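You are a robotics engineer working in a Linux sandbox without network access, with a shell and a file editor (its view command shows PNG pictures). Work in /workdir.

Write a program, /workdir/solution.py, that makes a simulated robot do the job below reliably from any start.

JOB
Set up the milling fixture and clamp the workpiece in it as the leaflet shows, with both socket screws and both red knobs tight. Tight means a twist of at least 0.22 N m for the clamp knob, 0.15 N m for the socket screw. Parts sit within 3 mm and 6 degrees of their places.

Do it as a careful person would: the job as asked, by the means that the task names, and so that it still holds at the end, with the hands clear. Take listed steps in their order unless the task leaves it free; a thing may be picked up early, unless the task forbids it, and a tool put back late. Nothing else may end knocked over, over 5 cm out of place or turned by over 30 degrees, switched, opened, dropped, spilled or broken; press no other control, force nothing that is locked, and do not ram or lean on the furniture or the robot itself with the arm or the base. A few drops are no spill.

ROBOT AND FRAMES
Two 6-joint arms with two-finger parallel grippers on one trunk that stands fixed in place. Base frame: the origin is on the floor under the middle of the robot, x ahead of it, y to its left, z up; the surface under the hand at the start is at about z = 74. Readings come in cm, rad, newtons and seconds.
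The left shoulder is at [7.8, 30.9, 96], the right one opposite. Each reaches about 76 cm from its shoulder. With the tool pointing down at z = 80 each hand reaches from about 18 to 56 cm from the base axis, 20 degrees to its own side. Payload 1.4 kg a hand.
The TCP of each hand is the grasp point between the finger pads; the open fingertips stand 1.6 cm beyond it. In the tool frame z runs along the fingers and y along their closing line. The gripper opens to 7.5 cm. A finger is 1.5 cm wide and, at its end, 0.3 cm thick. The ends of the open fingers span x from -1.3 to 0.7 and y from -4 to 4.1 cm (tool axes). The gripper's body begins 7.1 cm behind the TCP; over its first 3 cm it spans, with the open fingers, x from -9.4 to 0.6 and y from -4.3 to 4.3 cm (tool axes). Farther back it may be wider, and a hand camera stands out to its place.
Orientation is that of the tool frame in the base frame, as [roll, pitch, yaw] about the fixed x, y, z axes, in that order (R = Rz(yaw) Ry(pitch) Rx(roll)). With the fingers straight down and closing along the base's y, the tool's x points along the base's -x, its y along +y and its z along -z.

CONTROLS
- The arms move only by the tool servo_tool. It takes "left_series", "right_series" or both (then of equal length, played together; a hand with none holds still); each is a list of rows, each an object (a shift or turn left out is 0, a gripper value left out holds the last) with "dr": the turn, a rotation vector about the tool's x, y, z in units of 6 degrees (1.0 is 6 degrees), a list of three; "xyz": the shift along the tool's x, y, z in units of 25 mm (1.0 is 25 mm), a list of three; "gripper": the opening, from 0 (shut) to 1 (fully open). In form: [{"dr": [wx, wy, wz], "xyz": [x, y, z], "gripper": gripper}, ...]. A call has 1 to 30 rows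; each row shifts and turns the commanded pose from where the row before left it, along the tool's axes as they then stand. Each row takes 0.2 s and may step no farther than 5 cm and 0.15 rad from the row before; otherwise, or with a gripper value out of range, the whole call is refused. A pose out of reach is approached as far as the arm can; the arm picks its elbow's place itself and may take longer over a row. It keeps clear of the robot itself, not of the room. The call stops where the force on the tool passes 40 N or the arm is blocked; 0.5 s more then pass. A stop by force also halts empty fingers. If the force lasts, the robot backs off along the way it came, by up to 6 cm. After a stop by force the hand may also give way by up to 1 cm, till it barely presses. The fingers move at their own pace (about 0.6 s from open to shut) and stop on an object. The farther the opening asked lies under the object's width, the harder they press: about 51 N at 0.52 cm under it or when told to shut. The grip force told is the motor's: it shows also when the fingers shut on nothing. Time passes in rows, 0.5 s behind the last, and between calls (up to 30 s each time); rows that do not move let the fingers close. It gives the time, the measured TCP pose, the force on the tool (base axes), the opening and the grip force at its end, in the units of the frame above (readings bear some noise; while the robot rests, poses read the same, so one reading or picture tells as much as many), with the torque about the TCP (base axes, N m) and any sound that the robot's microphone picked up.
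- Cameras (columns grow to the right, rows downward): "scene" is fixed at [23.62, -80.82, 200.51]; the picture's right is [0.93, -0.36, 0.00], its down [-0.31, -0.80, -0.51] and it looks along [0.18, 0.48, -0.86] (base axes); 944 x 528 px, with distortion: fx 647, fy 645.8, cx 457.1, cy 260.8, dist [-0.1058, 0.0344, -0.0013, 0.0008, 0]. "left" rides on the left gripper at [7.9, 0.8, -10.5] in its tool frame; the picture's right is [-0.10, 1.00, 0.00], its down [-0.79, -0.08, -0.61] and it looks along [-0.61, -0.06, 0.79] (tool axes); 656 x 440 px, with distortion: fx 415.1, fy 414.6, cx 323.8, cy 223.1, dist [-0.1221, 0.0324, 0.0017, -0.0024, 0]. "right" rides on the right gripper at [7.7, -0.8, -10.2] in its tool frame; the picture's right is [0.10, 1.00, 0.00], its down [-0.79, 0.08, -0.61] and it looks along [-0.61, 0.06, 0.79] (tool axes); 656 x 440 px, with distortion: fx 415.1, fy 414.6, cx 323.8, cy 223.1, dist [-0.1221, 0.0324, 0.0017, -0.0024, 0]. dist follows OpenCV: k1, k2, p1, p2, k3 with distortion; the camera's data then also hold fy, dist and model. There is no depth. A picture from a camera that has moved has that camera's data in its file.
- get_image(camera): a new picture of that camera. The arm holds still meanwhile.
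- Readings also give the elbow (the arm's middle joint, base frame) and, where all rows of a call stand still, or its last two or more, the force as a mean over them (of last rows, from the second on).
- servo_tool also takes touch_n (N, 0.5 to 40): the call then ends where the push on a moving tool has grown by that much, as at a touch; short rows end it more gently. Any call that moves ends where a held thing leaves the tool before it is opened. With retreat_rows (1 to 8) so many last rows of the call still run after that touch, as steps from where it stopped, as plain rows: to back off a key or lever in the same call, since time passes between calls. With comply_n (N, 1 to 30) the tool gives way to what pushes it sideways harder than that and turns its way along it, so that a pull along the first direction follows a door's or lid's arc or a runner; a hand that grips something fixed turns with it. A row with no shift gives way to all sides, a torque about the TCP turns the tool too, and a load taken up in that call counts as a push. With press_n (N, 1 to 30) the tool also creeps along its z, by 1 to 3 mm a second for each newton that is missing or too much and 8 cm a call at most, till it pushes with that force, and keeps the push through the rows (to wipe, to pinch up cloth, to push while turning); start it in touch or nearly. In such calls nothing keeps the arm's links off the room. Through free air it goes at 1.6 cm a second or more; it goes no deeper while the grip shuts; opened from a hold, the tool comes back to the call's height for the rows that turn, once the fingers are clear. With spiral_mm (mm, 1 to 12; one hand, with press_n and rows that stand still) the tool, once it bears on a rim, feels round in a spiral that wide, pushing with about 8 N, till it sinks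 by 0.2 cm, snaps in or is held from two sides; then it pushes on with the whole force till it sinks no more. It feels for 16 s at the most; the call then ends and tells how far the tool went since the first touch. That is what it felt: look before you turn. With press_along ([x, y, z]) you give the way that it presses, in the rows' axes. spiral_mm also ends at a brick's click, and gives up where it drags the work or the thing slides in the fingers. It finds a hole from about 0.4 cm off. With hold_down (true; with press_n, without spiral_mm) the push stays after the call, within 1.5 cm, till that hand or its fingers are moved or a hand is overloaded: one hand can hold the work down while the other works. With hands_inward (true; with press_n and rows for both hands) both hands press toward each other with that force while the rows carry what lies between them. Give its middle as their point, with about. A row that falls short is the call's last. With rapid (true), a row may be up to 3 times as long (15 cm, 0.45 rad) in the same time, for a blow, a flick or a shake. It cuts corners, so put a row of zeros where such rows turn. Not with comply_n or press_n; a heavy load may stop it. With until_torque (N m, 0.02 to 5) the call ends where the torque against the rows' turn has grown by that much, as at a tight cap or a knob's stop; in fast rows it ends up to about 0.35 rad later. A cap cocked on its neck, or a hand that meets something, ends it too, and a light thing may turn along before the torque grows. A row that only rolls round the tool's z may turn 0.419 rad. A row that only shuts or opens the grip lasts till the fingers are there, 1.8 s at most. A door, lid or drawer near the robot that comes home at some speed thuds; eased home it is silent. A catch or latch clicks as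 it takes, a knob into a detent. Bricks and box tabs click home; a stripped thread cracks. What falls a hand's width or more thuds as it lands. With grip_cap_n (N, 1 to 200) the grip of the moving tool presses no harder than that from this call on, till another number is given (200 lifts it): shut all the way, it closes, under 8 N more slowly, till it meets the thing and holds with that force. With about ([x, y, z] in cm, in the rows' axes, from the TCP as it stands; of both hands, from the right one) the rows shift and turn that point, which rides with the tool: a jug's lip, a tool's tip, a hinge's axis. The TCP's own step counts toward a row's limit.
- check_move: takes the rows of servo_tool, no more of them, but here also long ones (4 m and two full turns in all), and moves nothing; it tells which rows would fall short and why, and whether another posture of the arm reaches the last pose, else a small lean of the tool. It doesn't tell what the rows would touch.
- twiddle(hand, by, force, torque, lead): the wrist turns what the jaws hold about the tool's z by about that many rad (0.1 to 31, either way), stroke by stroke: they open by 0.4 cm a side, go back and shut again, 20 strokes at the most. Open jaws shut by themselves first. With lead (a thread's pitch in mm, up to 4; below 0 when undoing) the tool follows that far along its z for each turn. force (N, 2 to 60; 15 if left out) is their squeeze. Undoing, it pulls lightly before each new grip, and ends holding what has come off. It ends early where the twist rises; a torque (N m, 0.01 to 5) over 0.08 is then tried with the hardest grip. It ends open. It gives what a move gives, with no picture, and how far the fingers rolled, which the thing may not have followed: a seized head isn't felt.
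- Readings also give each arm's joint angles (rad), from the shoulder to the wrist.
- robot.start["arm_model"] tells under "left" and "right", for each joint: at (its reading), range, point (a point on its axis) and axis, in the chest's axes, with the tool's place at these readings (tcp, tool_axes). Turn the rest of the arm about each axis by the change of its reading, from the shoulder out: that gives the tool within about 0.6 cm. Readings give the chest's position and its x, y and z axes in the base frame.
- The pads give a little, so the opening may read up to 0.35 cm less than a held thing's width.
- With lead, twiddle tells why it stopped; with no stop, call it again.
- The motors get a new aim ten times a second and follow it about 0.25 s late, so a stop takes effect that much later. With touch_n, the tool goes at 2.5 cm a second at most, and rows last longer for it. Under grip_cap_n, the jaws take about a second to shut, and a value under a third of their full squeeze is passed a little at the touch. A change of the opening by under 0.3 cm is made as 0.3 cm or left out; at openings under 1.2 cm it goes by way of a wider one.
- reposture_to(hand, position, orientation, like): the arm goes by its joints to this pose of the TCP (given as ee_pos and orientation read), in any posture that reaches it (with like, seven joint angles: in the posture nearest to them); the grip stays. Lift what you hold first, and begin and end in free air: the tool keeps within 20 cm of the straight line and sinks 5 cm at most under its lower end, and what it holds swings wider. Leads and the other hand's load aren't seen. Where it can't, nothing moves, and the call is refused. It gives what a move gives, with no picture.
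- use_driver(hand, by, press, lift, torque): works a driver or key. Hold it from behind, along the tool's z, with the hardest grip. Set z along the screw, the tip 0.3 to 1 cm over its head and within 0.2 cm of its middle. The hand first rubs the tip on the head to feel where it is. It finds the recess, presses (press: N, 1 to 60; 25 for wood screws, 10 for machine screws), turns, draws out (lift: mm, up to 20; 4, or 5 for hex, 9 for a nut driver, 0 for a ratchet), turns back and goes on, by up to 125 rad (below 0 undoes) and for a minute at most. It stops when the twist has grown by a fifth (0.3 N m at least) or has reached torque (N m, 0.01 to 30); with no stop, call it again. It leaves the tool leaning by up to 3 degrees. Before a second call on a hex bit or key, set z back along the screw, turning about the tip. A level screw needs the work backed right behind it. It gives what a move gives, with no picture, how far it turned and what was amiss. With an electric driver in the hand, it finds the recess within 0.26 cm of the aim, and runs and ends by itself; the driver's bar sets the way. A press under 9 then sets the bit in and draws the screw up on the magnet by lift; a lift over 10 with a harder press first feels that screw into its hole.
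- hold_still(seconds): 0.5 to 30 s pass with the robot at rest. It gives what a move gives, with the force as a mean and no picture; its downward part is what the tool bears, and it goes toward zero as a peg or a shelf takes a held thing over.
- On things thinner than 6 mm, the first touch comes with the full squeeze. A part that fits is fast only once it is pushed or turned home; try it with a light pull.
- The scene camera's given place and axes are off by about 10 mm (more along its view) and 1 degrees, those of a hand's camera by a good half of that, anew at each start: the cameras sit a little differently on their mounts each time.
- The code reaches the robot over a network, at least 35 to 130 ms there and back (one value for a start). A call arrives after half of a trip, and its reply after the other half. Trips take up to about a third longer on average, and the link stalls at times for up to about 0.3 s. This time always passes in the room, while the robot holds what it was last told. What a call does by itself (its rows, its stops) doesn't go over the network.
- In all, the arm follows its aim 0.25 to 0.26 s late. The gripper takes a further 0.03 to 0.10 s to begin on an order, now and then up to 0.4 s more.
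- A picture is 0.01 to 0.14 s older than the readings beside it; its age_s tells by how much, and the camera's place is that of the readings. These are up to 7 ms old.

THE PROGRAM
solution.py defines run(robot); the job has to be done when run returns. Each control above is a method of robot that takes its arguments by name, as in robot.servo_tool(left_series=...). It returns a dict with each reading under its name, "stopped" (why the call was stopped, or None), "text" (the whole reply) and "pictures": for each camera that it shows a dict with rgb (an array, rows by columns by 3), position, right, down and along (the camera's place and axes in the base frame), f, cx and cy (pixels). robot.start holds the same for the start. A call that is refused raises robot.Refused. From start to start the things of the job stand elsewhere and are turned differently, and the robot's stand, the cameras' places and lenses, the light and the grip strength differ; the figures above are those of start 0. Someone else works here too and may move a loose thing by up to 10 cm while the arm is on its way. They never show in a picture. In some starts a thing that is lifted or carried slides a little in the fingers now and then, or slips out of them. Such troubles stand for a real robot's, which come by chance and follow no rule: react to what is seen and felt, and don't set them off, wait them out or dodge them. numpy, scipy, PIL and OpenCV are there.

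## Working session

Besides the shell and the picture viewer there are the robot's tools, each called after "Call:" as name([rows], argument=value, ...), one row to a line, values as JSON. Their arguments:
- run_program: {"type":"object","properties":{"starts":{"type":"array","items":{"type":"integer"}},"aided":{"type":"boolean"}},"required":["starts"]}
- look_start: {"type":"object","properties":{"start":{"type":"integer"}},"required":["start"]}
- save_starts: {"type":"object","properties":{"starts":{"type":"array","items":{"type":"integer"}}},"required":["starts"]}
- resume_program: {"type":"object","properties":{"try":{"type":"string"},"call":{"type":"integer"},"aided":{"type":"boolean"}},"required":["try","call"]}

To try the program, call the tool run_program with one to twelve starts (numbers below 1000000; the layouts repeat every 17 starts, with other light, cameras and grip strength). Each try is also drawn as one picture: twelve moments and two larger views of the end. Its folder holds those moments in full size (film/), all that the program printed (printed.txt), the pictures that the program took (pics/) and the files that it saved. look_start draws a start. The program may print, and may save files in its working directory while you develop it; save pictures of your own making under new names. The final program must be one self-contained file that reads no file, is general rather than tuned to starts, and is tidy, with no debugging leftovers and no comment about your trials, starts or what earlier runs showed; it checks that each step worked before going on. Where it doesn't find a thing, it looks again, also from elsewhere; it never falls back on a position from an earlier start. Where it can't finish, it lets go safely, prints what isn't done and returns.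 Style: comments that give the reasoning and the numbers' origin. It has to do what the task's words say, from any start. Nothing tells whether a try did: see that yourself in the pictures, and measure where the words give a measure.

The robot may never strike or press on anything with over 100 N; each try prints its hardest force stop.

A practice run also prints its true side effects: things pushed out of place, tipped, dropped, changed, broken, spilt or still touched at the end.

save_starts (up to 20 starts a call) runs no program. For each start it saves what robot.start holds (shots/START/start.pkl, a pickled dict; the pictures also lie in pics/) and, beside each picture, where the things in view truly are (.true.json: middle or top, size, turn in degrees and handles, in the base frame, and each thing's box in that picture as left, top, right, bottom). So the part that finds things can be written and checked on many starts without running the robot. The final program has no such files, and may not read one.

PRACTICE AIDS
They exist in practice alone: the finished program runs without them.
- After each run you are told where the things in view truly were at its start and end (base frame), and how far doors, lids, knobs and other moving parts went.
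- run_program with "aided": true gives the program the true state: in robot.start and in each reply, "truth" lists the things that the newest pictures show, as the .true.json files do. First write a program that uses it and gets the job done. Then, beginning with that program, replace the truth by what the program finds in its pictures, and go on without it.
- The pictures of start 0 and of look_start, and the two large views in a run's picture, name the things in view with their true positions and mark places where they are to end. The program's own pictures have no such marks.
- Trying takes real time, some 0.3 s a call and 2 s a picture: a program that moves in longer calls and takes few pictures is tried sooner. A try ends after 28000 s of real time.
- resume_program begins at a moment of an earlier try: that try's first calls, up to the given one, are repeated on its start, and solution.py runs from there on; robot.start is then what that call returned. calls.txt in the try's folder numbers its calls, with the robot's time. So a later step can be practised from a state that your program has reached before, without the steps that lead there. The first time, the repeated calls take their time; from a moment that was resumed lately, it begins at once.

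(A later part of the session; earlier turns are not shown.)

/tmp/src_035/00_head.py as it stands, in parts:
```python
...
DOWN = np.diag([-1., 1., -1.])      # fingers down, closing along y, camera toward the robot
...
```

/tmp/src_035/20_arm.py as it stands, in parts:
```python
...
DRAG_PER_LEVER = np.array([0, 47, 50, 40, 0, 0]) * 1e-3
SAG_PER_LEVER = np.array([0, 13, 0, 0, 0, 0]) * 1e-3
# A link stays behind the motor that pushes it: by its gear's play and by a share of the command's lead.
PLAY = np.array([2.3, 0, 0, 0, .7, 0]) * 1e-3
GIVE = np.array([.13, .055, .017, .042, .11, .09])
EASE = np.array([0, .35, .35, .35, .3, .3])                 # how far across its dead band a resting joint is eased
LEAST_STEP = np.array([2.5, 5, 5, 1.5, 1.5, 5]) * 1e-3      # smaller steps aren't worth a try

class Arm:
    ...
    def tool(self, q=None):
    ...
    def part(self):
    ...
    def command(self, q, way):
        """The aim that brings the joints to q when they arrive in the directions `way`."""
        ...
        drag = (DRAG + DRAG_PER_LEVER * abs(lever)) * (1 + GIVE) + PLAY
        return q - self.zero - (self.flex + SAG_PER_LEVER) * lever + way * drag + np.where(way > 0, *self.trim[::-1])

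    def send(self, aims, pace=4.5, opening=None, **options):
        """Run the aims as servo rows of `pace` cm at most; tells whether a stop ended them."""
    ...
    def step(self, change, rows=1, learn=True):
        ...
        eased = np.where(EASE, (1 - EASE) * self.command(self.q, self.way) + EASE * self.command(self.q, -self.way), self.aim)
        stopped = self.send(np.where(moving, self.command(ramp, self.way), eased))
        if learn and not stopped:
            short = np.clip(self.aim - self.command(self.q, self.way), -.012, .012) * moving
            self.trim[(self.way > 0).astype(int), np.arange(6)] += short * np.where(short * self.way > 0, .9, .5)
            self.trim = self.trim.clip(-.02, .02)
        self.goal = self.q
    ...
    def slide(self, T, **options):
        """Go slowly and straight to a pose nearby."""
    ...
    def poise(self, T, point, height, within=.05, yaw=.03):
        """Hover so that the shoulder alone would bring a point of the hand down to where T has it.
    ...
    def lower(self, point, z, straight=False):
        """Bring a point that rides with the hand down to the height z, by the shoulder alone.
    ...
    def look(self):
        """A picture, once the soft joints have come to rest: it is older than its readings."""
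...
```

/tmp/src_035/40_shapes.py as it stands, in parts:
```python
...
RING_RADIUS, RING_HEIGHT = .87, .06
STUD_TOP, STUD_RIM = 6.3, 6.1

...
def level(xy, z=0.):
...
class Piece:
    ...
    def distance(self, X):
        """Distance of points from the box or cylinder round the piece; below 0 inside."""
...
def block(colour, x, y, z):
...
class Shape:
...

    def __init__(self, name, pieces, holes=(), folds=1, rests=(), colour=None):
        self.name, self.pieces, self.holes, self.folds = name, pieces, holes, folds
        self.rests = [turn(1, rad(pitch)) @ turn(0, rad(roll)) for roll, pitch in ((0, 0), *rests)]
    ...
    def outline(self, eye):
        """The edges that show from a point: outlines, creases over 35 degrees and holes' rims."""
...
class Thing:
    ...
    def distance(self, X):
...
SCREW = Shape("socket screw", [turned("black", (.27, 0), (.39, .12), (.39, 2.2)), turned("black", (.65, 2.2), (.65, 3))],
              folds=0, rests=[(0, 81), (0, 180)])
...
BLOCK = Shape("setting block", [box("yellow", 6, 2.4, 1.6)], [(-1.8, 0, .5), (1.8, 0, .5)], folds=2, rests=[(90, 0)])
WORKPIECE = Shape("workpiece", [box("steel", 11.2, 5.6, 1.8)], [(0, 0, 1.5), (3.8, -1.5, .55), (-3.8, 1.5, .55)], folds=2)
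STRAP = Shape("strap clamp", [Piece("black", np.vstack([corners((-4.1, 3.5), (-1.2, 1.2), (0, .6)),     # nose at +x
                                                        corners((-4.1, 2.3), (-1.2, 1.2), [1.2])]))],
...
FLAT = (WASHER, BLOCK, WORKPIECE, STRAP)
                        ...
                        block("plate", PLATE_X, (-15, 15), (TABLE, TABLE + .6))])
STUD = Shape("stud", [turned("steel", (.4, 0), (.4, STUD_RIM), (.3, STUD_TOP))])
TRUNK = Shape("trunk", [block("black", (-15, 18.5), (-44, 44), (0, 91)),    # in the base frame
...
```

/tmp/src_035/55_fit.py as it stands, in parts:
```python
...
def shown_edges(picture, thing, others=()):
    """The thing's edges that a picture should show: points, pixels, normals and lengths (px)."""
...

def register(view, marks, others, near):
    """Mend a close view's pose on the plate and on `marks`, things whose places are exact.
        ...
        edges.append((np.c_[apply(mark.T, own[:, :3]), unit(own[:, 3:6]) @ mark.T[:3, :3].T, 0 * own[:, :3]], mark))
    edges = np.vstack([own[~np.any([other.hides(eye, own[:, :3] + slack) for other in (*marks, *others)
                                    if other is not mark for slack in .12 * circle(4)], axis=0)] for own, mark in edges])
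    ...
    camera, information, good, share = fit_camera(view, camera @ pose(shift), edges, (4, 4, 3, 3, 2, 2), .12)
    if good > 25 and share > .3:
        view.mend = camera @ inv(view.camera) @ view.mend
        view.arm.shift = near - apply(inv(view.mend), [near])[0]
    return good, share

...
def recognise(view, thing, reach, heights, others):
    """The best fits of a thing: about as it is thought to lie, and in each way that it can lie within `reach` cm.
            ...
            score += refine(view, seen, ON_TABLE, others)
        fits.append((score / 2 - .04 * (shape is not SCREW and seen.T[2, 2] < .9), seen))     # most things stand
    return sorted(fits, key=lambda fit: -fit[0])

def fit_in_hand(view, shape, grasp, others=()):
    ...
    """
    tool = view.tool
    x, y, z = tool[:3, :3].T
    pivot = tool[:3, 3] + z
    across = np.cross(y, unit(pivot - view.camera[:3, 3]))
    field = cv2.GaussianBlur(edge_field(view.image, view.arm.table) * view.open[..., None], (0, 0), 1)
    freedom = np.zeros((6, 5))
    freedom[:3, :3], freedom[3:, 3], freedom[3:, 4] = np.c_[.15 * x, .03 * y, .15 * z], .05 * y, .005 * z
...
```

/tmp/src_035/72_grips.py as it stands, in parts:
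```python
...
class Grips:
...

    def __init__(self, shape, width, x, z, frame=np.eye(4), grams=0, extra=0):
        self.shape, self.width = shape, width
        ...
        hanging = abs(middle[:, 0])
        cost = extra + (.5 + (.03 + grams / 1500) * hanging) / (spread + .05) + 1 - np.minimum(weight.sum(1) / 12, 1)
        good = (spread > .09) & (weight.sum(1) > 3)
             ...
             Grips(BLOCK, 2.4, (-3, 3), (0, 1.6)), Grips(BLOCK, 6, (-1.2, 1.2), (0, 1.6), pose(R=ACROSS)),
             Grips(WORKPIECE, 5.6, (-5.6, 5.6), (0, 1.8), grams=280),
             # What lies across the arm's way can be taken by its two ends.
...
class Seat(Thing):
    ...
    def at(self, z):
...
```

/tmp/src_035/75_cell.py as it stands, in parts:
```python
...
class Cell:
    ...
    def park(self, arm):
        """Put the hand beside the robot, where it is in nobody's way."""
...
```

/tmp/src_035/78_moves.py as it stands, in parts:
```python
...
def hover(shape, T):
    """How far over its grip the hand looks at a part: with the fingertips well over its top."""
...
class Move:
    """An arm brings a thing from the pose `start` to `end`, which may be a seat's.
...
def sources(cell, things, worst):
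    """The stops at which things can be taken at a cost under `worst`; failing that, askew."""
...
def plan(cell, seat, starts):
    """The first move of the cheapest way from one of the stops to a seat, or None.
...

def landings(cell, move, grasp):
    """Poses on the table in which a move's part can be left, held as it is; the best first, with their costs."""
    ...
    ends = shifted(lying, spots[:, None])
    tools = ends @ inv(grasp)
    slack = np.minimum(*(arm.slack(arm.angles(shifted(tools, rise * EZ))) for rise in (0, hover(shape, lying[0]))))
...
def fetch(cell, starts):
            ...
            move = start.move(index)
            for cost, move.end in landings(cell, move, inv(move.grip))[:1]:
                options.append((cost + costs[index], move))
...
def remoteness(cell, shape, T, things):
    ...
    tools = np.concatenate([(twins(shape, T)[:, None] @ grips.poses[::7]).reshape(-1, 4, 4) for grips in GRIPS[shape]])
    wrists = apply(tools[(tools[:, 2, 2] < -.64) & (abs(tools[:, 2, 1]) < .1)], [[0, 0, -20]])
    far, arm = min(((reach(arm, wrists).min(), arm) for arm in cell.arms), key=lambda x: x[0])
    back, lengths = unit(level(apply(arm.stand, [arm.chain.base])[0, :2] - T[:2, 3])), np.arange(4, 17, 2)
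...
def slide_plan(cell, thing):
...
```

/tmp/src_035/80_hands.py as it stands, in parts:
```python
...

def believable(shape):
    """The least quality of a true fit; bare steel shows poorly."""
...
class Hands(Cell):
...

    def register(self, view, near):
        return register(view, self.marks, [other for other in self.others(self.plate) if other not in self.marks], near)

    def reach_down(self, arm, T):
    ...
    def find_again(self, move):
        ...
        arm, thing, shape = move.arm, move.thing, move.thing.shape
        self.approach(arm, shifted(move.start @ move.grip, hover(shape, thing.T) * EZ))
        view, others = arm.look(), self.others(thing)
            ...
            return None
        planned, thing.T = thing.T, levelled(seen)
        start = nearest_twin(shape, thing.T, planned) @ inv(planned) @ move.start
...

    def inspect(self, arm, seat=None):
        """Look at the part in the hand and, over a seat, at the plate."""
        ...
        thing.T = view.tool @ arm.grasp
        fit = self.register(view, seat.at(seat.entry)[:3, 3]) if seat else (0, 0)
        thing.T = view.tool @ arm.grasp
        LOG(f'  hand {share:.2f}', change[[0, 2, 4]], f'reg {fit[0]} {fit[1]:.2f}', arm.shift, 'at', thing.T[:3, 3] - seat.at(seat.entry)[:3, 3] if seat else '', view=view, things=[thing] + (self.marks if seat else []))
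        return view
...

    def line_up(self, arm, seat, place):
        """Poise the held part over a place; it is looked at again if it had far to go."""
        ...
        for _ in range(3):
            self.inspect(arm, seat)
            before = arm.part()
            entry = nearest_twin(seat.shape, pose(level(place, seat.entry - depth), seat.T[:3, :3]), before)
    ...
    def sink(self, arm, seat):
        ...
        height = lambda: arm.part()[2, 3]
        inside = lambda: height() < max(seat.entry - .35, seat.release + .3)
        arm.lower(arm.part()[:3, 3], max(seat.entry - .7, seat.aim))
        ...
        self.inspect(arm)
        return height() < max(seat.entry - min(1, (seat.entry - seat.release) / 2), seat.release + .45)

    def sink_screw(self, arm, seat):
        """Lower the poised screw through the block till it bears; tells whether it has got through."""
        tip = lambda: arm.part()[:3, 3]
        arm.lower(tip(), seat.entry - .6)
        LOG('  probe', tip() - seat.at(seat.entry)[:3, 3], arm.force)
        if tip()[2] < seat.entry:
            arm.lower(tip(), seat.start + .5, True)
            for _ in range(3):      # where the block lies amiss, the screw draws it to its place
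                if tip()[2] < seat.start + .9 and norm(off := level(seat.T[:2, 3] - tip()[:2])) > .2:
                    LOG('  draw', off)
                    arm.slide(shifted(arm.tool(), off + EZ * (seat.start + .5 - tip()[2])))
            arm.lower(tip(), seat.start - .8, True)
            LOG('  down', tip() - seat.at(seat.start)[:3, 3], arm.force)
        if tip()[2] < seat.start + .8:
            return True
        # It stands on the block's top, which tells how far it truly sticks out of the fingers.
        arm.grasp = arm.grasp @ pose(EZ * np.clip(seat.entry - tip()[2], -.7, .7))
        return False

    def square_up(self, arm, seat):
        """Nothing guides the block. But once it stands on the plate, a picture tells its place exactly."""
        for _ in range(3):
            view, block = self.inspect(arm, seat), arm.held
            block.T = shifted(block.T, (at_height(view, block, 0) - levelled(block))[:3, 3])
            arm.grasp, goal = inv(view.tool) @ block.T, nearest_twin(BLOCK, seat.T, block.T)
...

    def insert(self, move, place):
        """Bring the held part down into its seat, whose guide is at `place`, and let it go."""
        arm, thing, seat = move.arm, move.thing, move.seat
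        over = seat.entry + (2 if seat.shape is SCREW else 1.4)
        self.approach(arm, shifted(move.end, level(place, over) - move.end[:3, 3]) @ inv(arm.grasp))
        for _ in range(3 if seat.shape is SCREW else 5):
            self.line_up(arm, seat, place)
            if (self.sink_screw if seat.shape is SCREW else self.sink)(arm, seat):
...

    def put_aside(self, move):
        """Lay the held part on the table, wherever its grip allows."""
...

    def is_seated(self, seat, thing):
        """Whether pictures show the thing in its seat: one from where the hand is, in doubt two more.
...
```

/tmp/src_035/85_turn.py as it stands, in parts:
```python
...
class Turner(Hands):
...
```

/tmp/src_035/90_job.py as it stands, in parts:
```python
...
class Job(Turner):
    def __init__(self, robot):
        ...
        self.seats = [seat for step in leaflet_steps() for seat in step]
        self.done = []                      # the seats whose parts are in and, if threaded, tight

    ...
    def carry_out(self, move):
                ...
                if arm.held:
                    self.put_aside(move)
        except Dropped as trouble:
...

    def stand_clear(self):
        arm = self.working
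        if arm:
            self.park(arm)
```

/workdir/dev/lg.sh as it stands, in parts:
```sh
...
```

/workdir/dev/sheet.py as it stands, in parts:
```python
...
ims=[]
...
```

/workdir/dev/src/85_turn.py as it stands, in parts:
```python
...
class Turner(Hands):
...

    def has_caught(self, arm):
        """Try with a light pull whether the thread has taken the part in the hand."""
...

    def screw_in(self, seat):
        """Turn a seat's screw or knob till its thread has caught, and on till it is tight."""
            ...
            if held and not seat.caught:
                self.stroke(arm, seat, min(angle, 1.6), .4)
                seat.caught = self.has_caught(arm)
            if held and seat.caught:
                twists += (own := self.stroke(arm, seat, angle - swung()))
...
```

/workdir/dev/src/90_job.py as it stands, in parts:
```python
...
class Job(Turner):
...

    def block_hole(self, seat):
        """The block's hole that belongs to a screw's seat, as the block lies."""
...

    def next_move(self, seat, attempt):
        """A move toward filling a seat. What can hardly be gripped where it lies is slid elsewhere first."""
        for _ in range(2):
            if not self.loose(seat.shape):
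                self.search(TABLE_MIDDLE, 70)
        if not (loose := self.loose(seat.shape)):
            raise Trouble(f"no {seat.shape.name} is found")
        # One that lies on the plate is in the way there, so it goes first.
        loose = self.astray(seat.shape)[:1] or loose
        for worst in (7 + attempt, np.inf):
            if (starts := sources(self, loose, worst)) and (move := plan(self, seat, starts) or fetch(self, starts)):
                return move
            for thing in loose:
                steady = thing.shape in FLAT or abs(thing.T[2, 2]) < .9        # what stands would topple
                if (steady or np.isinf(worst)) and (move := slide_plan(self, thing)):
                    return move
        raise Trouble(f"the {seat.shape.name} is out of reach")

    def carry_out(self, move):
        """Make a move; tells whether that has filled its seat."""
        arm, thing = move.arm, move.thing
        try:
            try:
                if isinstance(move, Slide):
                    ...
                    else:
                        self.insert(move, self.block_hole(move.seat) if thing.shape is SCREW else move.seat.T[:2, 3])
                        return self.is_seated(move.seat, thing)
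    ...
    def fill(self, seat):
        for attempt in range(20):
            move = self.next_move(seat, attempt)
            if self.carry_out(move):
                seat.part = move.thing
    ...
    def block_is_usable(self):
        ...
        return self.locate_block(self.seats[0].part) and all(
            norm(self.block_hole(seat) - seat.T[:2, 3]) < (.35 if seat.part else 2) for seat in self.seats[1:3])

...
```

```bash
cd /workdir && cat > /tmp/e.py <<'EOF'
import sys; sys.path.insert(0,'dev')
from ed import *
# 1 stud
sub('40_shapes.py','STUD_TOP, STUD_RIM = 6.3, 6.1','STUD_TOP = 6.03',
    '(.4, 0), (.4, STUD_RIM), (.3, STUD_TOP)','(.39, 0), (.39, STUD_TOP - .18), (.29, STUD_TOP)',
    'def __init__(self, name, pieces, holes=(), folds=1, rests=(), colour=None):\n        self.name, self.pieces, self.holes, self.folds = name, pieces, holes, folds',
    'def __init__(self, name, pieces, holes=(), folds=1, rests=(), colour=None, grams=0):\n        self.name, self.pieces, self.holes, self.folds, self.grams = name, pieces, holes, folds, grams',
    '(-3.8, 1.5, .55)], folds=2)','(-3.8, 1.5, .55)],\n                  folds=2, grams=280)       # the only part whose weight matters')
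s=open('dev/src/72_grips.py').read().replace('STUD_RIM','STUD_TOP').replace(', grams=280)',')').replace('frame=np.eye(4), grams=0, extra=0','frame=np.eye(4), extra=0').replace('(.03 + grams / 1500)','(.03 + shape.grams / 1500)')
open('dev/src/72_grips.py','w').write(s)
# payload
sub('20_arm.py','SAG_PER_LEVER = np.array([0, 13, 0, 0, 0, 0]) * 1e-3\n',
    'SAG_PER_LEVER = np.array([0, 13, 0, 0, 0, 0]) * 1e-3\nSTIFFNESS = np.array([90, 90, 13])      # N m / rad, of the three pitch joints\n',
    '''        return q - self.zero - (self.flex + SAG_PER_LEVER) * lever + way * drag + np.where(way > 0, *self.trim[::-1])
''','''        aim = q - self.zero - (self.flex + SAG_PER_LEVER) * lever + way * drag + np.where(way > 0, *self.trim[::-1])
        if self.held:
            middle = apply(self.chain.tool(q) @ self.grasp, [self.held.shape.middle])
            out = lambda X: norm((X - self.chain.base)[..., :2])
            aim[..., 1:4] -= (out(middle) - out(self.chain.joints(q)[..., :3, :])) * self.held.shape.grams * 1e-4 / STIFFNESS
        return aim
''',
    '''        stopped = self.send(np.where(moving, self.command(ramp, self.way), eased))
''','''        before = self.reading
        stopped = self.send(np.where(moving, self.command(ramp, self.way), eased))
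''',
    '''            short = np.clip(self.aim - self.command(self.q, self.way), -.012, .012) * moving
''','''            stuck = (self.reading - before) * self.way < .2 * abs(change)
            short = np.clip((self.aim - self.command(self.q, self.way)) * self.way, np.where(stuck, .004, -.012), .012) * self.way * moving
''',
    'self.trim = self.trim.clip(-.02, .02)','self.trim = self.trim.clip(-MOST_TRIM, MOST_TRIM)',
    'LEAST_STEP = np.array','MOST_TRIM = np.array([20, 20, 20, 35, 30, 30]) * 1e-3\nLEAST_STEP = np.array')
# 2 register
cut('55_fit.py','def register','    edges = np.vstack([own[~np.any','''def register(view, marks, others, near, plate=True):
    """Mend a close view's pose on the plate and on `marks`, things whose places are exact.

    Edges count the more the closer they are to the point `near`. Each view starts from the
    calibration alone, or errors along the line of sight would add up.
    """
    former, view.mend = view.mend, np.eye(4)
    camera = view.camera
    eye = camera[:3, 3]
    edges = [(PLATE_EDGES, None)] * plate
    for mark in marks:
        own = mark.shape.outline(apply(inv(mark.T), [eye])[0])
        edges.append((np.c_[apply(mark.T, own[:, :3]), unit(own[:, 3:6]) @ mark.T[:3, :3].T, 0 * own[:, :3]], mark))
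''')
sub('55_fit.py','''    if good > 25 and share > .3:
        view.mend = camera @ inv(view.camera) @ view.mend
        view.arm.shift = near - apply(inv(view.mend), [near])[0]
''','''    view.mend = camera @ inv(view.camera) if good > 25 and share > .3 else former
    view.arm.shift = near - apply(inv(view.mend), [near])[0]
''',
# 4 recognise
'''        fits.append((score / 2 - .04 * (shape is not SCREW and seen.T[2, 2] < .9), seen))     # most things stand
''','''        # Most things stand. A screw seen from above looks much the same at any height, but nothing is inside another thing.
        buried = any((other.distance(apply(seen.T, shape.skin)) < -.4).mean() > .3 for other in others if fits)
        stays = not fits and thing.middle[2] > 0
        fits.append((score / 2 - .04 * (shape is not SCREW and seen.T[2, 2] < .9) - .2 * buried + .06 * stays, seen))
''',
'''    tool = view.tool
    x, y, z = tool[:3, :3].T
''','''    tool = view.tool
    whole, shown = (shown_edges(view, Thing(shape, tool @ grasp), things)[3].sum() for things in ((), others))
    if shown < .4 * whole:      # a few edges fit anywhere
        return 0, grasp
    x, y, z = tool[:3, :3].T
''')
# hands
sub('80_hands.py','''    def register(self, view, near):
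        return register(view, self.marks, [other for other in self.others(self.plate) if other not in self.marks], near)
''','''    def register(self, view, near, guide=None):
        """Mend a view on the fixed things or, if it is given, on a loose guide alone."""
        marks = [guide] if guide else self.marks
        return register(view, marks, [other for other in self.others(self.plate) if other not in marks], near, not guide)

    def sight(self, view, thing):
        """The quality and the best fit of a loose thing in a close view."""
        if self.plate.distance(thing.middle[None])[0] < 5:
            self.register(view, thing.middle)
        others = self.others(thing)
        fits = recognise(view, thing, 2, support(thing.middle, others), others)
        LOG('sight', thing.shape.name, view.arm.side, DEV['plan'], f'lean {np.degrees(np.arccos(-view.tool[2,2])):.0f}', 'q', np.array([f[0] for f in fits[:3]]), 'off', fits[0][1].middle - thing.middle, view=view, things=[fits[0][1]])
        return fits[0]
''')
cut('80_hands.py','        self.approach(arm, shifted(move.start @ move.grip, hover','        planned, thing.T =','''        over = shifted(move.start @ move.grip, hover(shape, thing.T) * EZ)
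        self.approach(arm, over)
        quality, seen = self.sight(arm.look(), thing)
        if quality < believable(shape):     # from so near, much of it may be out of the picture
            quality, seen = self.sight(self.close_look(thing.middle, min(shape.radius, 5)), thing)
            if quality < believable(shape):
                self.ghosts.append(thing)
                self.look_for(thing)
                return None
            self.approach(arm, over)
''')
sub('80_hands.py','def inspect(self, arm, seat=None):','def inspect(self, arm, seat=None, guide=None):',
 'fit = self.register(view, seat.at(seat.entry)[:3, 3]) if seat','fit = self.register(view, seat.at(seat.entry)[:3, 3], guide) if seat',
 "things=[thing] + (self.marks if seat else []))","things=[thing] + ([guide] if guide else self.marks if seat else []))",
 'def line_up(self, arm, seat, place):','def line_up(self, arm, seat, place, guide):',
 '            self.inspect(arm, seat)\n            before','            self.inspect(arm, seat, guide)\n            before',
 'inside = lambda: height() < max(seat.entry - .35, seat.release + .3)','inside = lambda: height() < max(seat.entry - .35, seat.release + .2)',
 '''        return height() < max(seat.entry - min(1, (seat.entry - seat.release) / 2), seat.release + .45)
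''','''        return (height() < max(seat.entry - min(1, (seat.entry - seat.release) / 2), seat.release + .45)
                and (seat.shape is BLOCK or norm((arm.part() - seat.T)[:2, 3]) < .55))
''',
 'def insert(self, move, place):\n        """Bring the held part down into its seat, whose guide is at `place`, and let it go."""\n        arm, thing, seat = move.arm, move.thing, move.seat\n',
 'def insert(self, move, guide):\n        """Bring the held part down into its seat and let it go; a screw goes through the block, its `guide`."""\n        arm, thing, seat = move.arm, move.thing, move.seat\n        place = block_hole(guide, seat) if guide else seat.T[:2, 3]\n',
 'self.line_up(arm, seat, place)','self.line_up(arm, seat, place, guide)',
 'def believable(shape):','''def block_hole(block, seat):
    """The block's hole that belongs to a screw's seat, as the block lies."""
    holes = apply(block.T, level(np.array(BLOCK.holes)[:, :2]))
    return holes[norm(holes - seat.T[:3, 3]).argmin(), :2]


def believable(shape):''')
cut('80_hands.py','    def sink_screw','    def square_up','''    def sink_screw(self, arm, seat):
        """Lower the poised screw through the block and into its tapped hole; tells whether it has got through."""
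        tip = lambda: arm.part()[:3, 3]
        arm.lower(tip(), seat.entry - .6)
        LOG('  probe', tip() - seat.at(seat.entry)[:3, 3], arm.force)
        if tip()[2] < seat.entry:
            arm.lower(tip(), seat.start + .4)
            LOG('  through', tip() - seat.at(seat.start)[:3, 3], arm.force)
        if tip()[2] > seat.start + 1:
            # It stands on the block's top, which tells how far it truly sticks out of the fingers.
            arm.grasp = arm.grasp @ pose(EZ * np.clip(seat.entry - tip()[2], -.7, .7))
            return False
        for _ in range(3):      # the screw draws the block along, to its place
            goal = nearest_twin(SCREW, seat.at(seat.start), arm.part())
            arm.poise(goal @ inv(arm.grasp), goal[:3, 3], .6, .1, .1)
            arm.lower(tip(), seat.start - .8)
            LOG('  down', *DEV['poise'], tip() - seat.at(seat.start)[:3, 3], arm.force)
            self.inspect(arm, seat)
            if norm((tip() - goal[:3, 3])[:2]) < .3:
                break
            arm.lower(tip(), tip()[2] + .5)
        return True

''')
cut('90_job.py','    def block_hole','    def next_move','')
sub('90_job.py','self.insert(move, self.block_hole(move.seat) if thing.shape is SCREW else move.seat.T[:2, 3])','self.insert(move, self.seats[0].part if thing.shape is SCREW else None)',
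 'norm(self.block_hole(seat) - seat.T[:2, 3])','norm(block_hole(self.seats[0].part, seat) - seat.T[:2, 3])')
cut('90_job.py','    def next_move','    def carry_out','''    def next_move(self, seat, attempt):
        """A move toward filling a seat, or None. What can hardly be gripped where it lies is slid elsewhere first."""
        # One that lies on the plate is in the way there, so it goes first.
        for loose in (self.astray(seat.shape)[:1], self.loose(seat.shape)):
            for worst in (7 + attempt, np.inf) if loose else ():
                if (starts := sources(self, loose, worst)) and (move := plan(self, seat, starts) or fetch(self, starts)):
                    return move
                for thing in loose:
                    steady = thing.shape in FLAT or abs(thing.T[2, 2]) < .9        # what stands would topple
                    if (steady or np.isinf(worst)) and (move := slide_plan(self, thing)):
                        return move
        return None

    def look_again(self, shape, everywhere):
        """Nothing of a kind is found or within reach: perhaps the pictures have misled."""
        for thing in self.loose(shape):
            self.look_for(thing)
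        if everywhere or not self.loose(shape):
            self.search(TABLE_MIDDLE, 70)
        if not self.loose(shape):
            self.ghosts = []

''')
sub('90_job.py','''        for attempt in range(20):
            move = self.next_move(seat, attempt)
''','''        looks = 0
        for attempt in range(24):
            if not (move := self.next_move(seat, attempt)):
                if (looks := looks + 1) > 4:
                    raise Trouble(f"the {seat.shape.name} is " + ("out of reach" if self.loose(seat.shape) else "not found"))
                self.look_again(seat.shape, looks > 2)
                continue
''')
# 6 catch stroke
sub('85_turn.py','''                self.stroke(arm, seat, min(angle, 1.6), .4)
                seat.caught = self.has_caught(arm)
''','''                seat.caught = self.catch(arm, seat, min(angle, .8))
''')
cut('85_turn.py','    def has_caught','    def screw_in','''    def catch(self, arm, seat, angle):
        """Turn the part in the hand a little, pressing it; a light pull then tells whether the thread has it."""
        start = arm.tool()
        self.stroke(arm, seat, angle, 1.5)
        before = arm.tool()
        arm.slide(shifted(before, .7 * EZ), learn=False)
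        caught = arm.tool()[2, 3] < min(before[2, 3] + .25, start[2, 3] + .6)
        LOG('  pull', before[2, 3] - start[2, 3], arm.tool()[2, 3] - before[2, 3], arm.force, caught)
        arm.slide(shifted(before, -.1 * EZ), learn=False)
        if not caught:
            arm.lower(arm.tool()[:3, 3], start[2, 3] - .4)
        return caught

''')
# 7
sub('78_moves.py','''    wrists = apply(tools[(tools[:, 2, 2] < -.64) & (abs(tools[:, 2, 1]) < .1)], [[0, 0, -20]])
''','''    awry = np.maximum(tools[:, 2, 2] + .64, abs(tools[:, 2, 1]) - .1)
    wrists = apply(tools[awry <= max(awry.min(), 0)], [[0, 0, -20]])
''')
EOF
python3 /tmp/e.py && dev/build.sh dev/rec.py dev/e12.py; grep -n "def distance" -A14 dev/src/40_shapes.py | head -30; python3 -m pyflakes solution.py 2>/dev/null | head
```

```text
94:    def distance(self, X):
95-        """Distance of points from the box or cylinder round the piece; below 0 inside."""
96-        if self.colour == "paper":
97-            return (X @ self.planes[:, :3].T + self.planes[:, 3]).max(-1)
98-        d = abs(X - self.middle)
99-        if self.turned:
100-            d = np.stack([np.hypot(d[..., 0], d[..., 1]), d[..., 2]], -1) - self.half[::2]
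101-        else:
102-            d = d - self.half
103-        return norm(np.maximum(d, 0)) + np.minimum(d.max(-1), 0)
104-
105-    def hides(self, eye, X):
106-        """Whether the piece lies between the eye and each point."""
107-        height = self.planes[:, :3] @ eye + self.planes[:, 3] + .02
108-        slope = (X - eye) @ self.planes[:, :3].T
--
182:    def distance(self, X):
183-        X = apply(inv(self.T), X)
184-        return np.min([piece.distance(X) for piece in self.shape.pieces], axis=0)
185-
186-    def hides(self, eye, X):
187-        eye, X = apply(inv(self.T), [eye])[0], apply(inv(self.T), X)
188-        return np.any([piece.hides(eye, X) for piece in self.shape.pieces], axis=0)
189-
190-
191-def peg(name, colour, top, *more):
192-    """The pins, buttons, posts and the ball all have the same shank and the same collar."""
193-    return Shape(name, [turned("steel", (.42, 0), (.5, .08), (.5, 1.2)), turned(colour, (.8, 1.2), (.8, top)), *more],
194-                 folds=0, rests=[(0, 90)] + [(0, 180)] * (not more), colour=colour)
195-
```

```bash
cd /workdir && cat > /tmp/e.py <<'EOF'
import sys; sys.path.insert(0,'dev')
from ed import *
cut('80_hands.py','    def put_aside','    def is_seated','''    def put_aside(self, arm):
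        """Lay the held part on the table, wherever its grip allows."""
        move = Move(arm.held, arm.part(), arm, inv(arm.grasp), arm.width, None)
        for _, move.end in landings(self, move)[:100:10]:
            try:
                return self.lay_down(move)
            except Dropped:
                raise
            except Trouble:
                if not arm.held:
                    return
        raise Trouble(f"there is nowhere to put the {move.thing.shape.name}")

''')
sub('78_moves.py','def landings(cell, move, grasp):','def landings(cell, move):','tools = ends @ inv(grasp)','tools = ends @ move.grip','landings(cell, move, inv(move.grip))','landings(cell, move)')
sub('90_job.py','self.put_aside(move)','self.put_aside(arm)',
 "        self.done = []  ","        DEV['cell'] = self\n        self.done = []  ")
cut('90_job.py','    def stand_clear',None,'''    def stand_clear(self):
        """Put down what a hand still holds, and take the hand away from the work."""
        if arm := self.working:
            with contextlib.suppress(Trouble):
                if arm.held:
                    self.put_aside(arm)
            with contextlib.suppress(Trouble):
                self.park(arm)

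    def report(self):
        missing = [("tighten" if seat.part else "fit") + " the " + seat.shape.name for seat in self.seats if seat not in self.done]
        print("Not done: " + ", ".join(missing) if missing else "The fixture is set up and the workpiece is clamped.")


def run(robot):
    job = Job(robot)
    try:
        job.look_around()
        job.work()
    except (Trouble, robot.Refused) as trouble:
        print("Giving up:", trouble)
    finally:
        checkpoint(job, 'end')
        job.stand_clear()
        job.report()
''')
EOF
python3 /tmp/e.py; cat > dev/e13.py <<'EOF'
_run=run
def run(robot):
    if robot.start.get('t',1)==0:
        robot=Rec(robot); return guarded(robot,lambda:_run(robot))
    robot,c=resumed(robot,*eval(open('/workdir/dev/from.txt').read()))
    def job():
        c.work(); checkpoint(c,'end'); c.stand_clear(); c.report()
    guarded(robot,job)
EOF
dev/build.sh dev/rec.py dev/e13.py; python3 - <<'EOF'
import sys; sys.path.insert(0,'/workdir/dev')
from data import *
c=ck('035_start27',773)
a=c.arms[0]; a.held=Thing(WORKPIECE,np.eye(4)); a.grasp=pose([0,0,1.5],DOWN)
q=a.q; print(a.command(q,np.ones(6))-q); h=a.held; a.held=None; print(a.command(q,np.ones(6))-q); a.held=h; print(a.command(np.array([q,q]),np.ones(6))-q)
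EOF
```

```text
[0.01 0.   0.01 0.08 0.02 0.03]
[0.01 0.01 0.01 0.07 0.02 0.03]
[[0.01 0.   0.01 0.08 0.02 0.03]
 [0.01 0.   0.01 0.08 0.02 0.03]]
```

Call:
run_program(starts=[42,37], aided=true)

```text
start 42: the program ran to its end; ended at 2383 s after 1410 calls; force stops 0; side effects: none; picture: runs/036_start42/film.png
truly, at the start (base frame, cm): rest button middle [65.7, 5.4, 75.2], turned -114.0 degrees; rest button middle [66.8, 0.8, 75.2], turned 175.0 degrees; shoulder pin middle [32.9, -8.3, 75.9], turned 162.0 degrees; shoulder pin middle [30.7, 6.9, 75.9], turned -138.0 degrees; heel post middle [43.4, 1.3, 76.1], turned 155.0 degrees; heel post middle [57.8, 25.3, 76.1], turned 129.0 degrees; tooling ball middle [37.3, -6.5, 76.1], turned -36.0 degrees; aluminum workpiece middle [53.5, 16.4, 74.9], turned -64.0 degrees; strap clamp middle [35.5, -43.4, 74.6], turned 48.0 degrees; thick washer middle [55.5, -65.4, 74.4], turned -26.0 degrees; strap clamp middle [65.6, -28.4, 74.6], turned -110.0 degrees; thick washer middle [33.7, -35.4, 74.4], turned -56.0 degrees; setting block middle [47.0, -37.1, 74.8], turned 58.0 degrees; clamp knob middle [39.1, -31.3, 75.2], turned 174.0 degrees; clamp knob middle [37.5, -63.5, 75.2], turned 82.0 degrees; socket screw middle [30.3, -30.8, 74.5], turned -149.0 degrees
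truly, at the end (base frame, cm): rest button middle [65.7, 5.4, 75.2], turned -114.0 degrees; rest button middle [66.8, 0.8, 75.2], turned 175.0 degrees; shoulder pin middle [32.9, -8.3, 75.9], turned 162.0 degrees; shoulder pin middle [30.7, 6.9, 75.9], turned -138.0 degrees; heel post middle [43.4, 1.3, 76.1], turned 155.0 degrees; heel post middle [57.8, 25.3, 76.1], turned 129.0 degrees; tooling ball middle [37.3, -6.5, 76.1], turned -36.0 degrees; aluminum workpiece middle [53.5, 16.4, 74.9], turned -64.0 degrees; strap clamp middle [35.5, -43.4, 74.6], turned 48.0 degrees; thick washer middle [55.5, -65.4, 74.4], turned -26.0 degrees; strap clamp middle [65.6, -28.4, 74.6], turned -110.0 degrees; thick washer middle [33.7, -35.4, 74.4], turned -56.0 degrees; setting block middle [53.4, -10.4, 76.8], turned -94.0 degrees; clamp knob middle [39.1, -31.3, 75.2], turned 174.0 degrees; clamp knob middle [37.5, -63.5, 75.2], turned 82.0 degrees; socket screw middle [45.8, -43.9, 75.5], turned 162.0 degrees
Giving up: the setting block doesn't stay in its place
Not done: fit the setting block, fit the socket screw, fit the socket screw, fit the shoulder pin, fit the shoulder pin, fit the rest button, fit the rest button, fit the tooling ball, fit the heel post, fit the heel post, fit the workpiece, fit the strap clamp, fit the strap clamp, fit the washer, fit the washer, fit the clamp knob, fit the clamp knob

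start 37: the program ran to its end; ended at 3142 s after 1536 calls; force stops 0; side effects: fixture button is still touched; fixture gauge is still touched; picture: runs/036_start37/film.png
truly, at the start (base frame, cm): rest button middle [56.8, 4.3, 75.8], turned -13.0 degrees; rest button middle [35.6, 21.2, 75.2], turned 28.0 degrees; shoulder pin middle [38.3, 7.0, 75.9], turned -81.0 degrees; shoulder pin middle [36.4, 2.6, 75.9], turned 80.0 degrees; heel post middle [60.3, 21.4, 76.1], turned -115.0 degrees; heel post middle [67.1, -11.4, 76.1], turned 176.0 degrees; tooling ball middle [52.9, 23.8, 76.1], turned 130.0 degrees; aluminum workpiece middle [73.6, 2.2, 74.9], turned 88.0 degrees; strap clamp middle [55.0, -38.4, 74.6], turned 92.0 degrees; thick washer middle [41.1, -25.9, 74.4], turned 74.0 degrees; strap clamp middle [69.8, -25.0, 74.6], turned 150.0 degrees; thick washer middle [37.5, -52.1, 74.4], turned -111.0 degrees; setting block middle [43.5, -49.5, 74.8], turned -93.0 degrees; clamp knob middle [37.6, -40.8, 75.2], turned 124.0 degrees; clamp knob middle [50.2, -52.7, 75.2], turned 35.0 degrees; socket screw middle [56.8, -30.0, 74.5], turned 126.0 degrees
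truly, at the end (base frame, cm): rest button middle [53.2, -13.8, 76.0], turned -43.0 degrees; rest button middle [50.2, -6.2, 76.0], turned -31.0 degrees; shoulder pin middle [50.2, -13.8, 76.7], turned -53.0 degrees; shoulder pin middle [53.2, -6.2, 76.7], turned 65.0 degrees; heel post middle [51.7, 0.8, 76.9], turned -145.0 degrees; heel post middle [67.1, -11.4, 76.1], turned 176.0 degrees; tooling ball middle [58.3, -15.8, 76.9], turned 70.0 degrees; aluminum workpiece middle [73.6, 2.2, 74.9], turned 88.0 degrees; strap clamp middle [55.0, -38.4, 74.6], turned 92.0 degrees; thick washer middle [41.1, -25.9, 74.4], turned 74.0 degrees; strap clamp middle [69.8, -25.0, 74.6], turned 150.0 degrees; thick washer middle [37.5, -52.1, 74.4], turned -111.0 degrees; setting block middle [58.4, -5.4, 76.8], turned -91.0 degrees; clamp knob middle [50.2, -52.7, 75.2], turned 35.0 degrees; socket screw middle [58.3, -7.2, 76.9], turned -140.0 degrees; milling fixture leaflet middle [90.1, -7.8, 87.3], turned -97.0 degrees
Giving up: the heel post couldn't be fitted
Not done: fit the heel post, fit the workpiece, fit the strap clamp, fit the strap clamp, fit the washer, fit the washer, fit the clamp knob, fit the clamp knob
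```

```bash
cd /workdir && W=135 dev/lg.sh 036_start42 0 520 | grep -v "== ck" | tail -n +2 | head -90
```

```text
 143 265 sight setting block right cost 1.4 r0 lean 24 q [.86 .86 .39] off [.1 -. .19] ERR[.05 -.16 .19] y58 t0 #1
 148 274 grip miss [-.03 .01 -.08] opening 5.92
 153 282 hand .91 [-.05 -.02 .96] reg 127 .68 [.04 .02 -.03] at [-.32 -.03 1.] ERR[.1 -.02 -.] y90 t1 #2
 160 291 poise 7 [-.05 -.04] [.2 .3 -.] .85
 161 293 probe [.08 .03 .04] [-2.2 1. 4.6]
 163 294 hand .74 [.03 -.03 -1.59] reg 0 .00 [.04 .02 -.03] at ERR[.13 .03 .02] y90 t1 #3
 165 296 hand .73 [-.01 .01 -.04] reg 131 .69 [.03 .01 -.04] at [.05 .02 .01] ERR[.03 .02 .01] y90 t1 #4
 165 296 square [.06 .02 .] .01
 172 306 check .90 [-.06 .03] -.35 ERR[-.06 .03 .] y90 t0 #5
 177 325 sight socket screw right cost 13.9 r1 lean 3 q [.7 .7 .45] off [.09 -.07 .06] ERR[.1 -.17 .16] y-149 t81 #6
 183 334 grip miss [-.05 -.12 .08] opening 1.17
 189 347 hand .67 [.07 -.09 .76] reg 0 .00 [. -. -.] at ERR[-.09 .02 -.02] y32 t82 #7
 191 351 laid [-.2 -.02 -.02 -.01 -. .]
 201 371 sight socket screw right cost 5.5 r0 lean 39 q [.77 .77 .26] off [-.03 .13 .1] ERR[-.24 .11 .19] y31 t81 #8
 207 380 grip miss [.12 -.07 .06] opening 1.17
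 213 396 hand .73 [.16 -.03 3.17] reg 43 .63 [-.04 .03 .04] at [-.02 -.19 2.17] ERR[.04 -.01 .37] y151 t1 #9
 215 399 poise 2 [.01 .03] [.2 . .2] 1.41
 217 400 hand .79 [.42 .25 9.38] reg 63 .86 [-.11 .19 .17] at [.69 .26 1.37] ERR[.18 -.01 .75] y151 t4 #10
 220 404 poise 3 [-.02 -.04] [-.6 -.2 -.1] 1.68
 222 405 hand .79 [.01 -.05 -.27] reg 76 .74 [-.05 .17 .15] at [.57 .42 1.49] ERR[.22 -.1 .69] y152 t13 #11
 228 413 poise 6 [-.04 -.04] [-.4 .4 -.1] 1.77
 229 415 probe [.31 .17 .59] [-3.6 -1.4 5.1]
 232 418 hand 1.00 [-.07 .01 -1.5] reg 51 .51 [-.14 .58 .07] at [.24 .6 1.38] ERR[.15 .28 -.02] y152 t13 #12
 242 430 poise 10 [-.04 -.08] [.1 . -.2] 1.56
 243 433 probe [-.11 -.01 -.14] [-.9 -1.2 3.8]
 244 435 through [-.09 -.01 1.55] [-1.6 .9 5.]
 247 438 hand 1.00 [-.06 .06 -.42] reg 64 .57 [-.2 .6 .08] at [-.26 -.2 1.39] ERR[.06 .29 .09] y152 t12 #13
 251 443 poise 4 [.02 .01] [.6 .4 -.1] 1.67
 253 444 hand 1.00 [-.06 .06 -.49] reg 55 .54 [-.17 .55 .08] at [.53 .41 1.35] ERR[.11 .25 -.05] y152 t12 #14
 267 461 poise 14 [-.07 -.04] [.9 .9 -.] 1.71
 268 464 probe [-.03 -.01 -.17] [-1.3 -1.1 2.4]
 269 466 through [-.2 -.53 .42] [-.6 -.5 .6]
 273 471 down 3 [. .05] [1.1 .9 .1] .42 [.1 .06 .15] [-2.5 -1.2 5.7]
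 275 473 hand 1.00 [-.04 .05 -.03] reg 133 .86 [-.03 .08 .02] at [.33 -.43 -1.7] ERR[.24 -.17 -.3] y153 t11 #15
 280 480 down 3 [-.04 .09] [.1 .1 .1] .54 [-.1 .12 -.15] [-2.1 -1.8 3.6]
 282 482 hand 1.00 [-.02 .05 .12] reg 130 .90 [-.04 .01 -.02] at [. .09 -1.93] ERR[.19 -.21 -.33] y153 t10 #16
 288 489 check .57 [-.06 .18] .00 ERR[.14 -.12 -.1] y153 t10 #17
 291 494 block .86 [-.16 .56] 1.00 ERR[.05 .16 -.22] y93 t0 #18
 291 494 TROUBLE the setting block doesn't stay in its place
 296 504 sight socket screw right fetch lean 30 q [.52 .52 .45] off [.78 .71 -.7] ERR[.98 .41 -.8] y153 t10 #19
 301 511 sight socket screw right fetch lean 15 q [.74 .61 .45] off [-.63 -.16 -.07] ERR[.35 .26 -.87] y153 t10 #20
 309 524 grip miss [.07 -.01 .24] opening .00
 317 545 sight setting block right cost 1.8 r0 lean 18 q [.79 .73 .53] off [.52 -.58 -.29] ERR[.1 -.08 -.29] y100 t0 #21
 325 558 grip miss [.03 .09 -.13] opening 2.33
 330 565 hand .64 [-.1 -.15 -5.93] reg 150 .82 [-.07 -.02 -.03] at [-.19 -.33 1.09] ERR[.11 -.14 -.22] y91 t1 #22
 333 568 poise 3 [-.02 .04] [-. . -.2] 1.01
 335 570 hand .76 [.17 -.07 5.25] reg 166 .88 [-.05 -.01 -.1] at [.46 .32 .95] ERR[.04 -.06 -.16] y91 t6 #23
 339 575 poise 4 [-.03 .01] [-.2 .3 -.1] .95
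 341 577 hand .71 [.01 -.02 .06] reg 152 .83 [-.05 -.03 -.09] at [.38 .17 .87] ERR[.07 -.04 -.13] y90 t1 #24
 343 579 poise 2 [-. -.02] [-.3 .2 .1] .99
 344 581 probe [.01 -.07 -.05] [-2.2 -1.2 2.6]
 346 583 hand .67 [-.1 .04 -2.39] reg 0 .00 [-.05 -.03 -.09] at ERR[.02 -.11 -.22] y90 t3 #25
 348 584 hand .66 [-.01 -.01 -.57] reg 140 .78 [-.04 -.06 -.06] at [.03 -.08 -.08] ERR[.03 -.14 -.18] y90 t3 #26
 348 584 square [.02 -.07 .] -.40
 355 594 check .85 [-.05 .] .28 ERR[-.05 . .] y90 t0 #27
 360 634 sight socket screw right cost 22.9 r1 lean 14 q [.72 .57 .45] off [.13 -.14 -.04] ERR[.28 .42 -.81] y156 t0 #28
 366 644 grip miss [-. .06 .19] opening .00
 374 666 sight socket screw right cost 22.4 r1 lean 15 q [.72 .58 .49] off [-.16 .06 .01] ERR[.12 .47 -.81] y156 t0 #29
 378 673 grip miss [-.07 -.08 -.03] opening .00
 386 715 sight socket screw right slide 23.4 lean 46 q [.78 .78 .26] off [-.04 -.07 .24] ERR[.24 -.19 .34] y-33 t81 #30
 394 726 pressed [-. .04 .24] [-.2 . 1.]
 395 732 slid [-3.24 12.07 .] [-3.12 11.84 .47] [3.8 -.5 -.7] want [18.06 -19.39] -.00
 412 761 survey screw:.69[18. -22.5]
 417 800 sight socket screw right cost 5.4 r0 lean 38 q [.66 .66 .27] off [-.33 -.04 .17] ERR[-.04 -.12 .27] y-80 t82 #31
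 422 808 grip miss [.25 .09 -.02] opening 1.17
 427 820 hand .82 [-.15 -.06 -2.42] reg 23 .34 [-. -. -.] at [-.28 .09 1.67] ERR[-.03 -.05 .17] y92 t2 #32
 443 839 TROUBLE the hand doesn't settle over its aim
 449 854 hand .68 [.01 -.01 .11] reg 0 .00 [-. -. -.] at ERR[-13.73 -44.28 -1.71] y157 t0 #33
 452 859 laid [.26 -.18 .41 -. -.01 -.]
 459 870 block .81 [.41 -.14] 1.00 ERR[.11 -.03 -.1] y103 t0 #34
 464 893 sight socket screw right cost 24.2 r1 lean 14 q [.68 .66 .53] off [.13 -.04 .01] ERR[.25 .43 -.79] y157 t0 #35
 474 907 grip miss [-.02 -. .18] opening .00
 482 930 sight socket screw right cost 22.0 r1 lean 33 q [.57 .56 .55] off [-.24 -.5 .83] ERR[.01 -.07 .04] y157 t0 #36
 487 939 sight socket screw right cost 2.7 r0 lean 30 q [.64 .58 .42] off [-.06 .01 .03] ERR[-.05 -.06 .06] y157 t0 #37
 491 946 grip miss [.23 .06 .15] opening 1.21
 496 953 hand .81 [-.03 -.04 -1.57] reg 145 .77 [.07 -.02 -.01] at [-.21 -.03 1.82] ERR[-.03 -.06 .12] y156 t0 #38
 497 955 poise 1 [-.03 .01] [-.1 -.4 -.2] 2.41
 499 956 hand .80 [.03 -.06 .04] reg 120 .84 [.06 -.01 -.06] at [.64 .19 2.11] ERR[-.13 -.15 .11] y156 t2 #39
 503 961 poise 4 [-.02 .] [-.2 -.6 -.2] 2.37
 504 964 probe [-.3 -.22 -.85] [-.9 -.1 .4]
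 505 966 through [-.43 -.26 .5] [-.8 -.6 1.1]
 508 971 down 2 [-.02 .02] [-.1 -.3 .2] .73 [-.14 -.08 .04] [-4.5 -2.6 6.3]
 510 972 hand .00 [. . .] reg 88 .57 [.06 . -.01] at [-.11 -.1 -1.63] ERR[-.12 -.09 .07] y158 t0 #40
 516 979 check .62 [.01 -.01] .00 ERR[.01 -.01 -.] y158 t0 #41
 519 983 block .92 [.39 .1] 1.00 ERR[-.02 -. .03] y104 t0 #42
```

```bash
cd /workdir && python3 dev/sheet.py 036_start42:9,10,12,16,18,19
```

```text
(no output)
```

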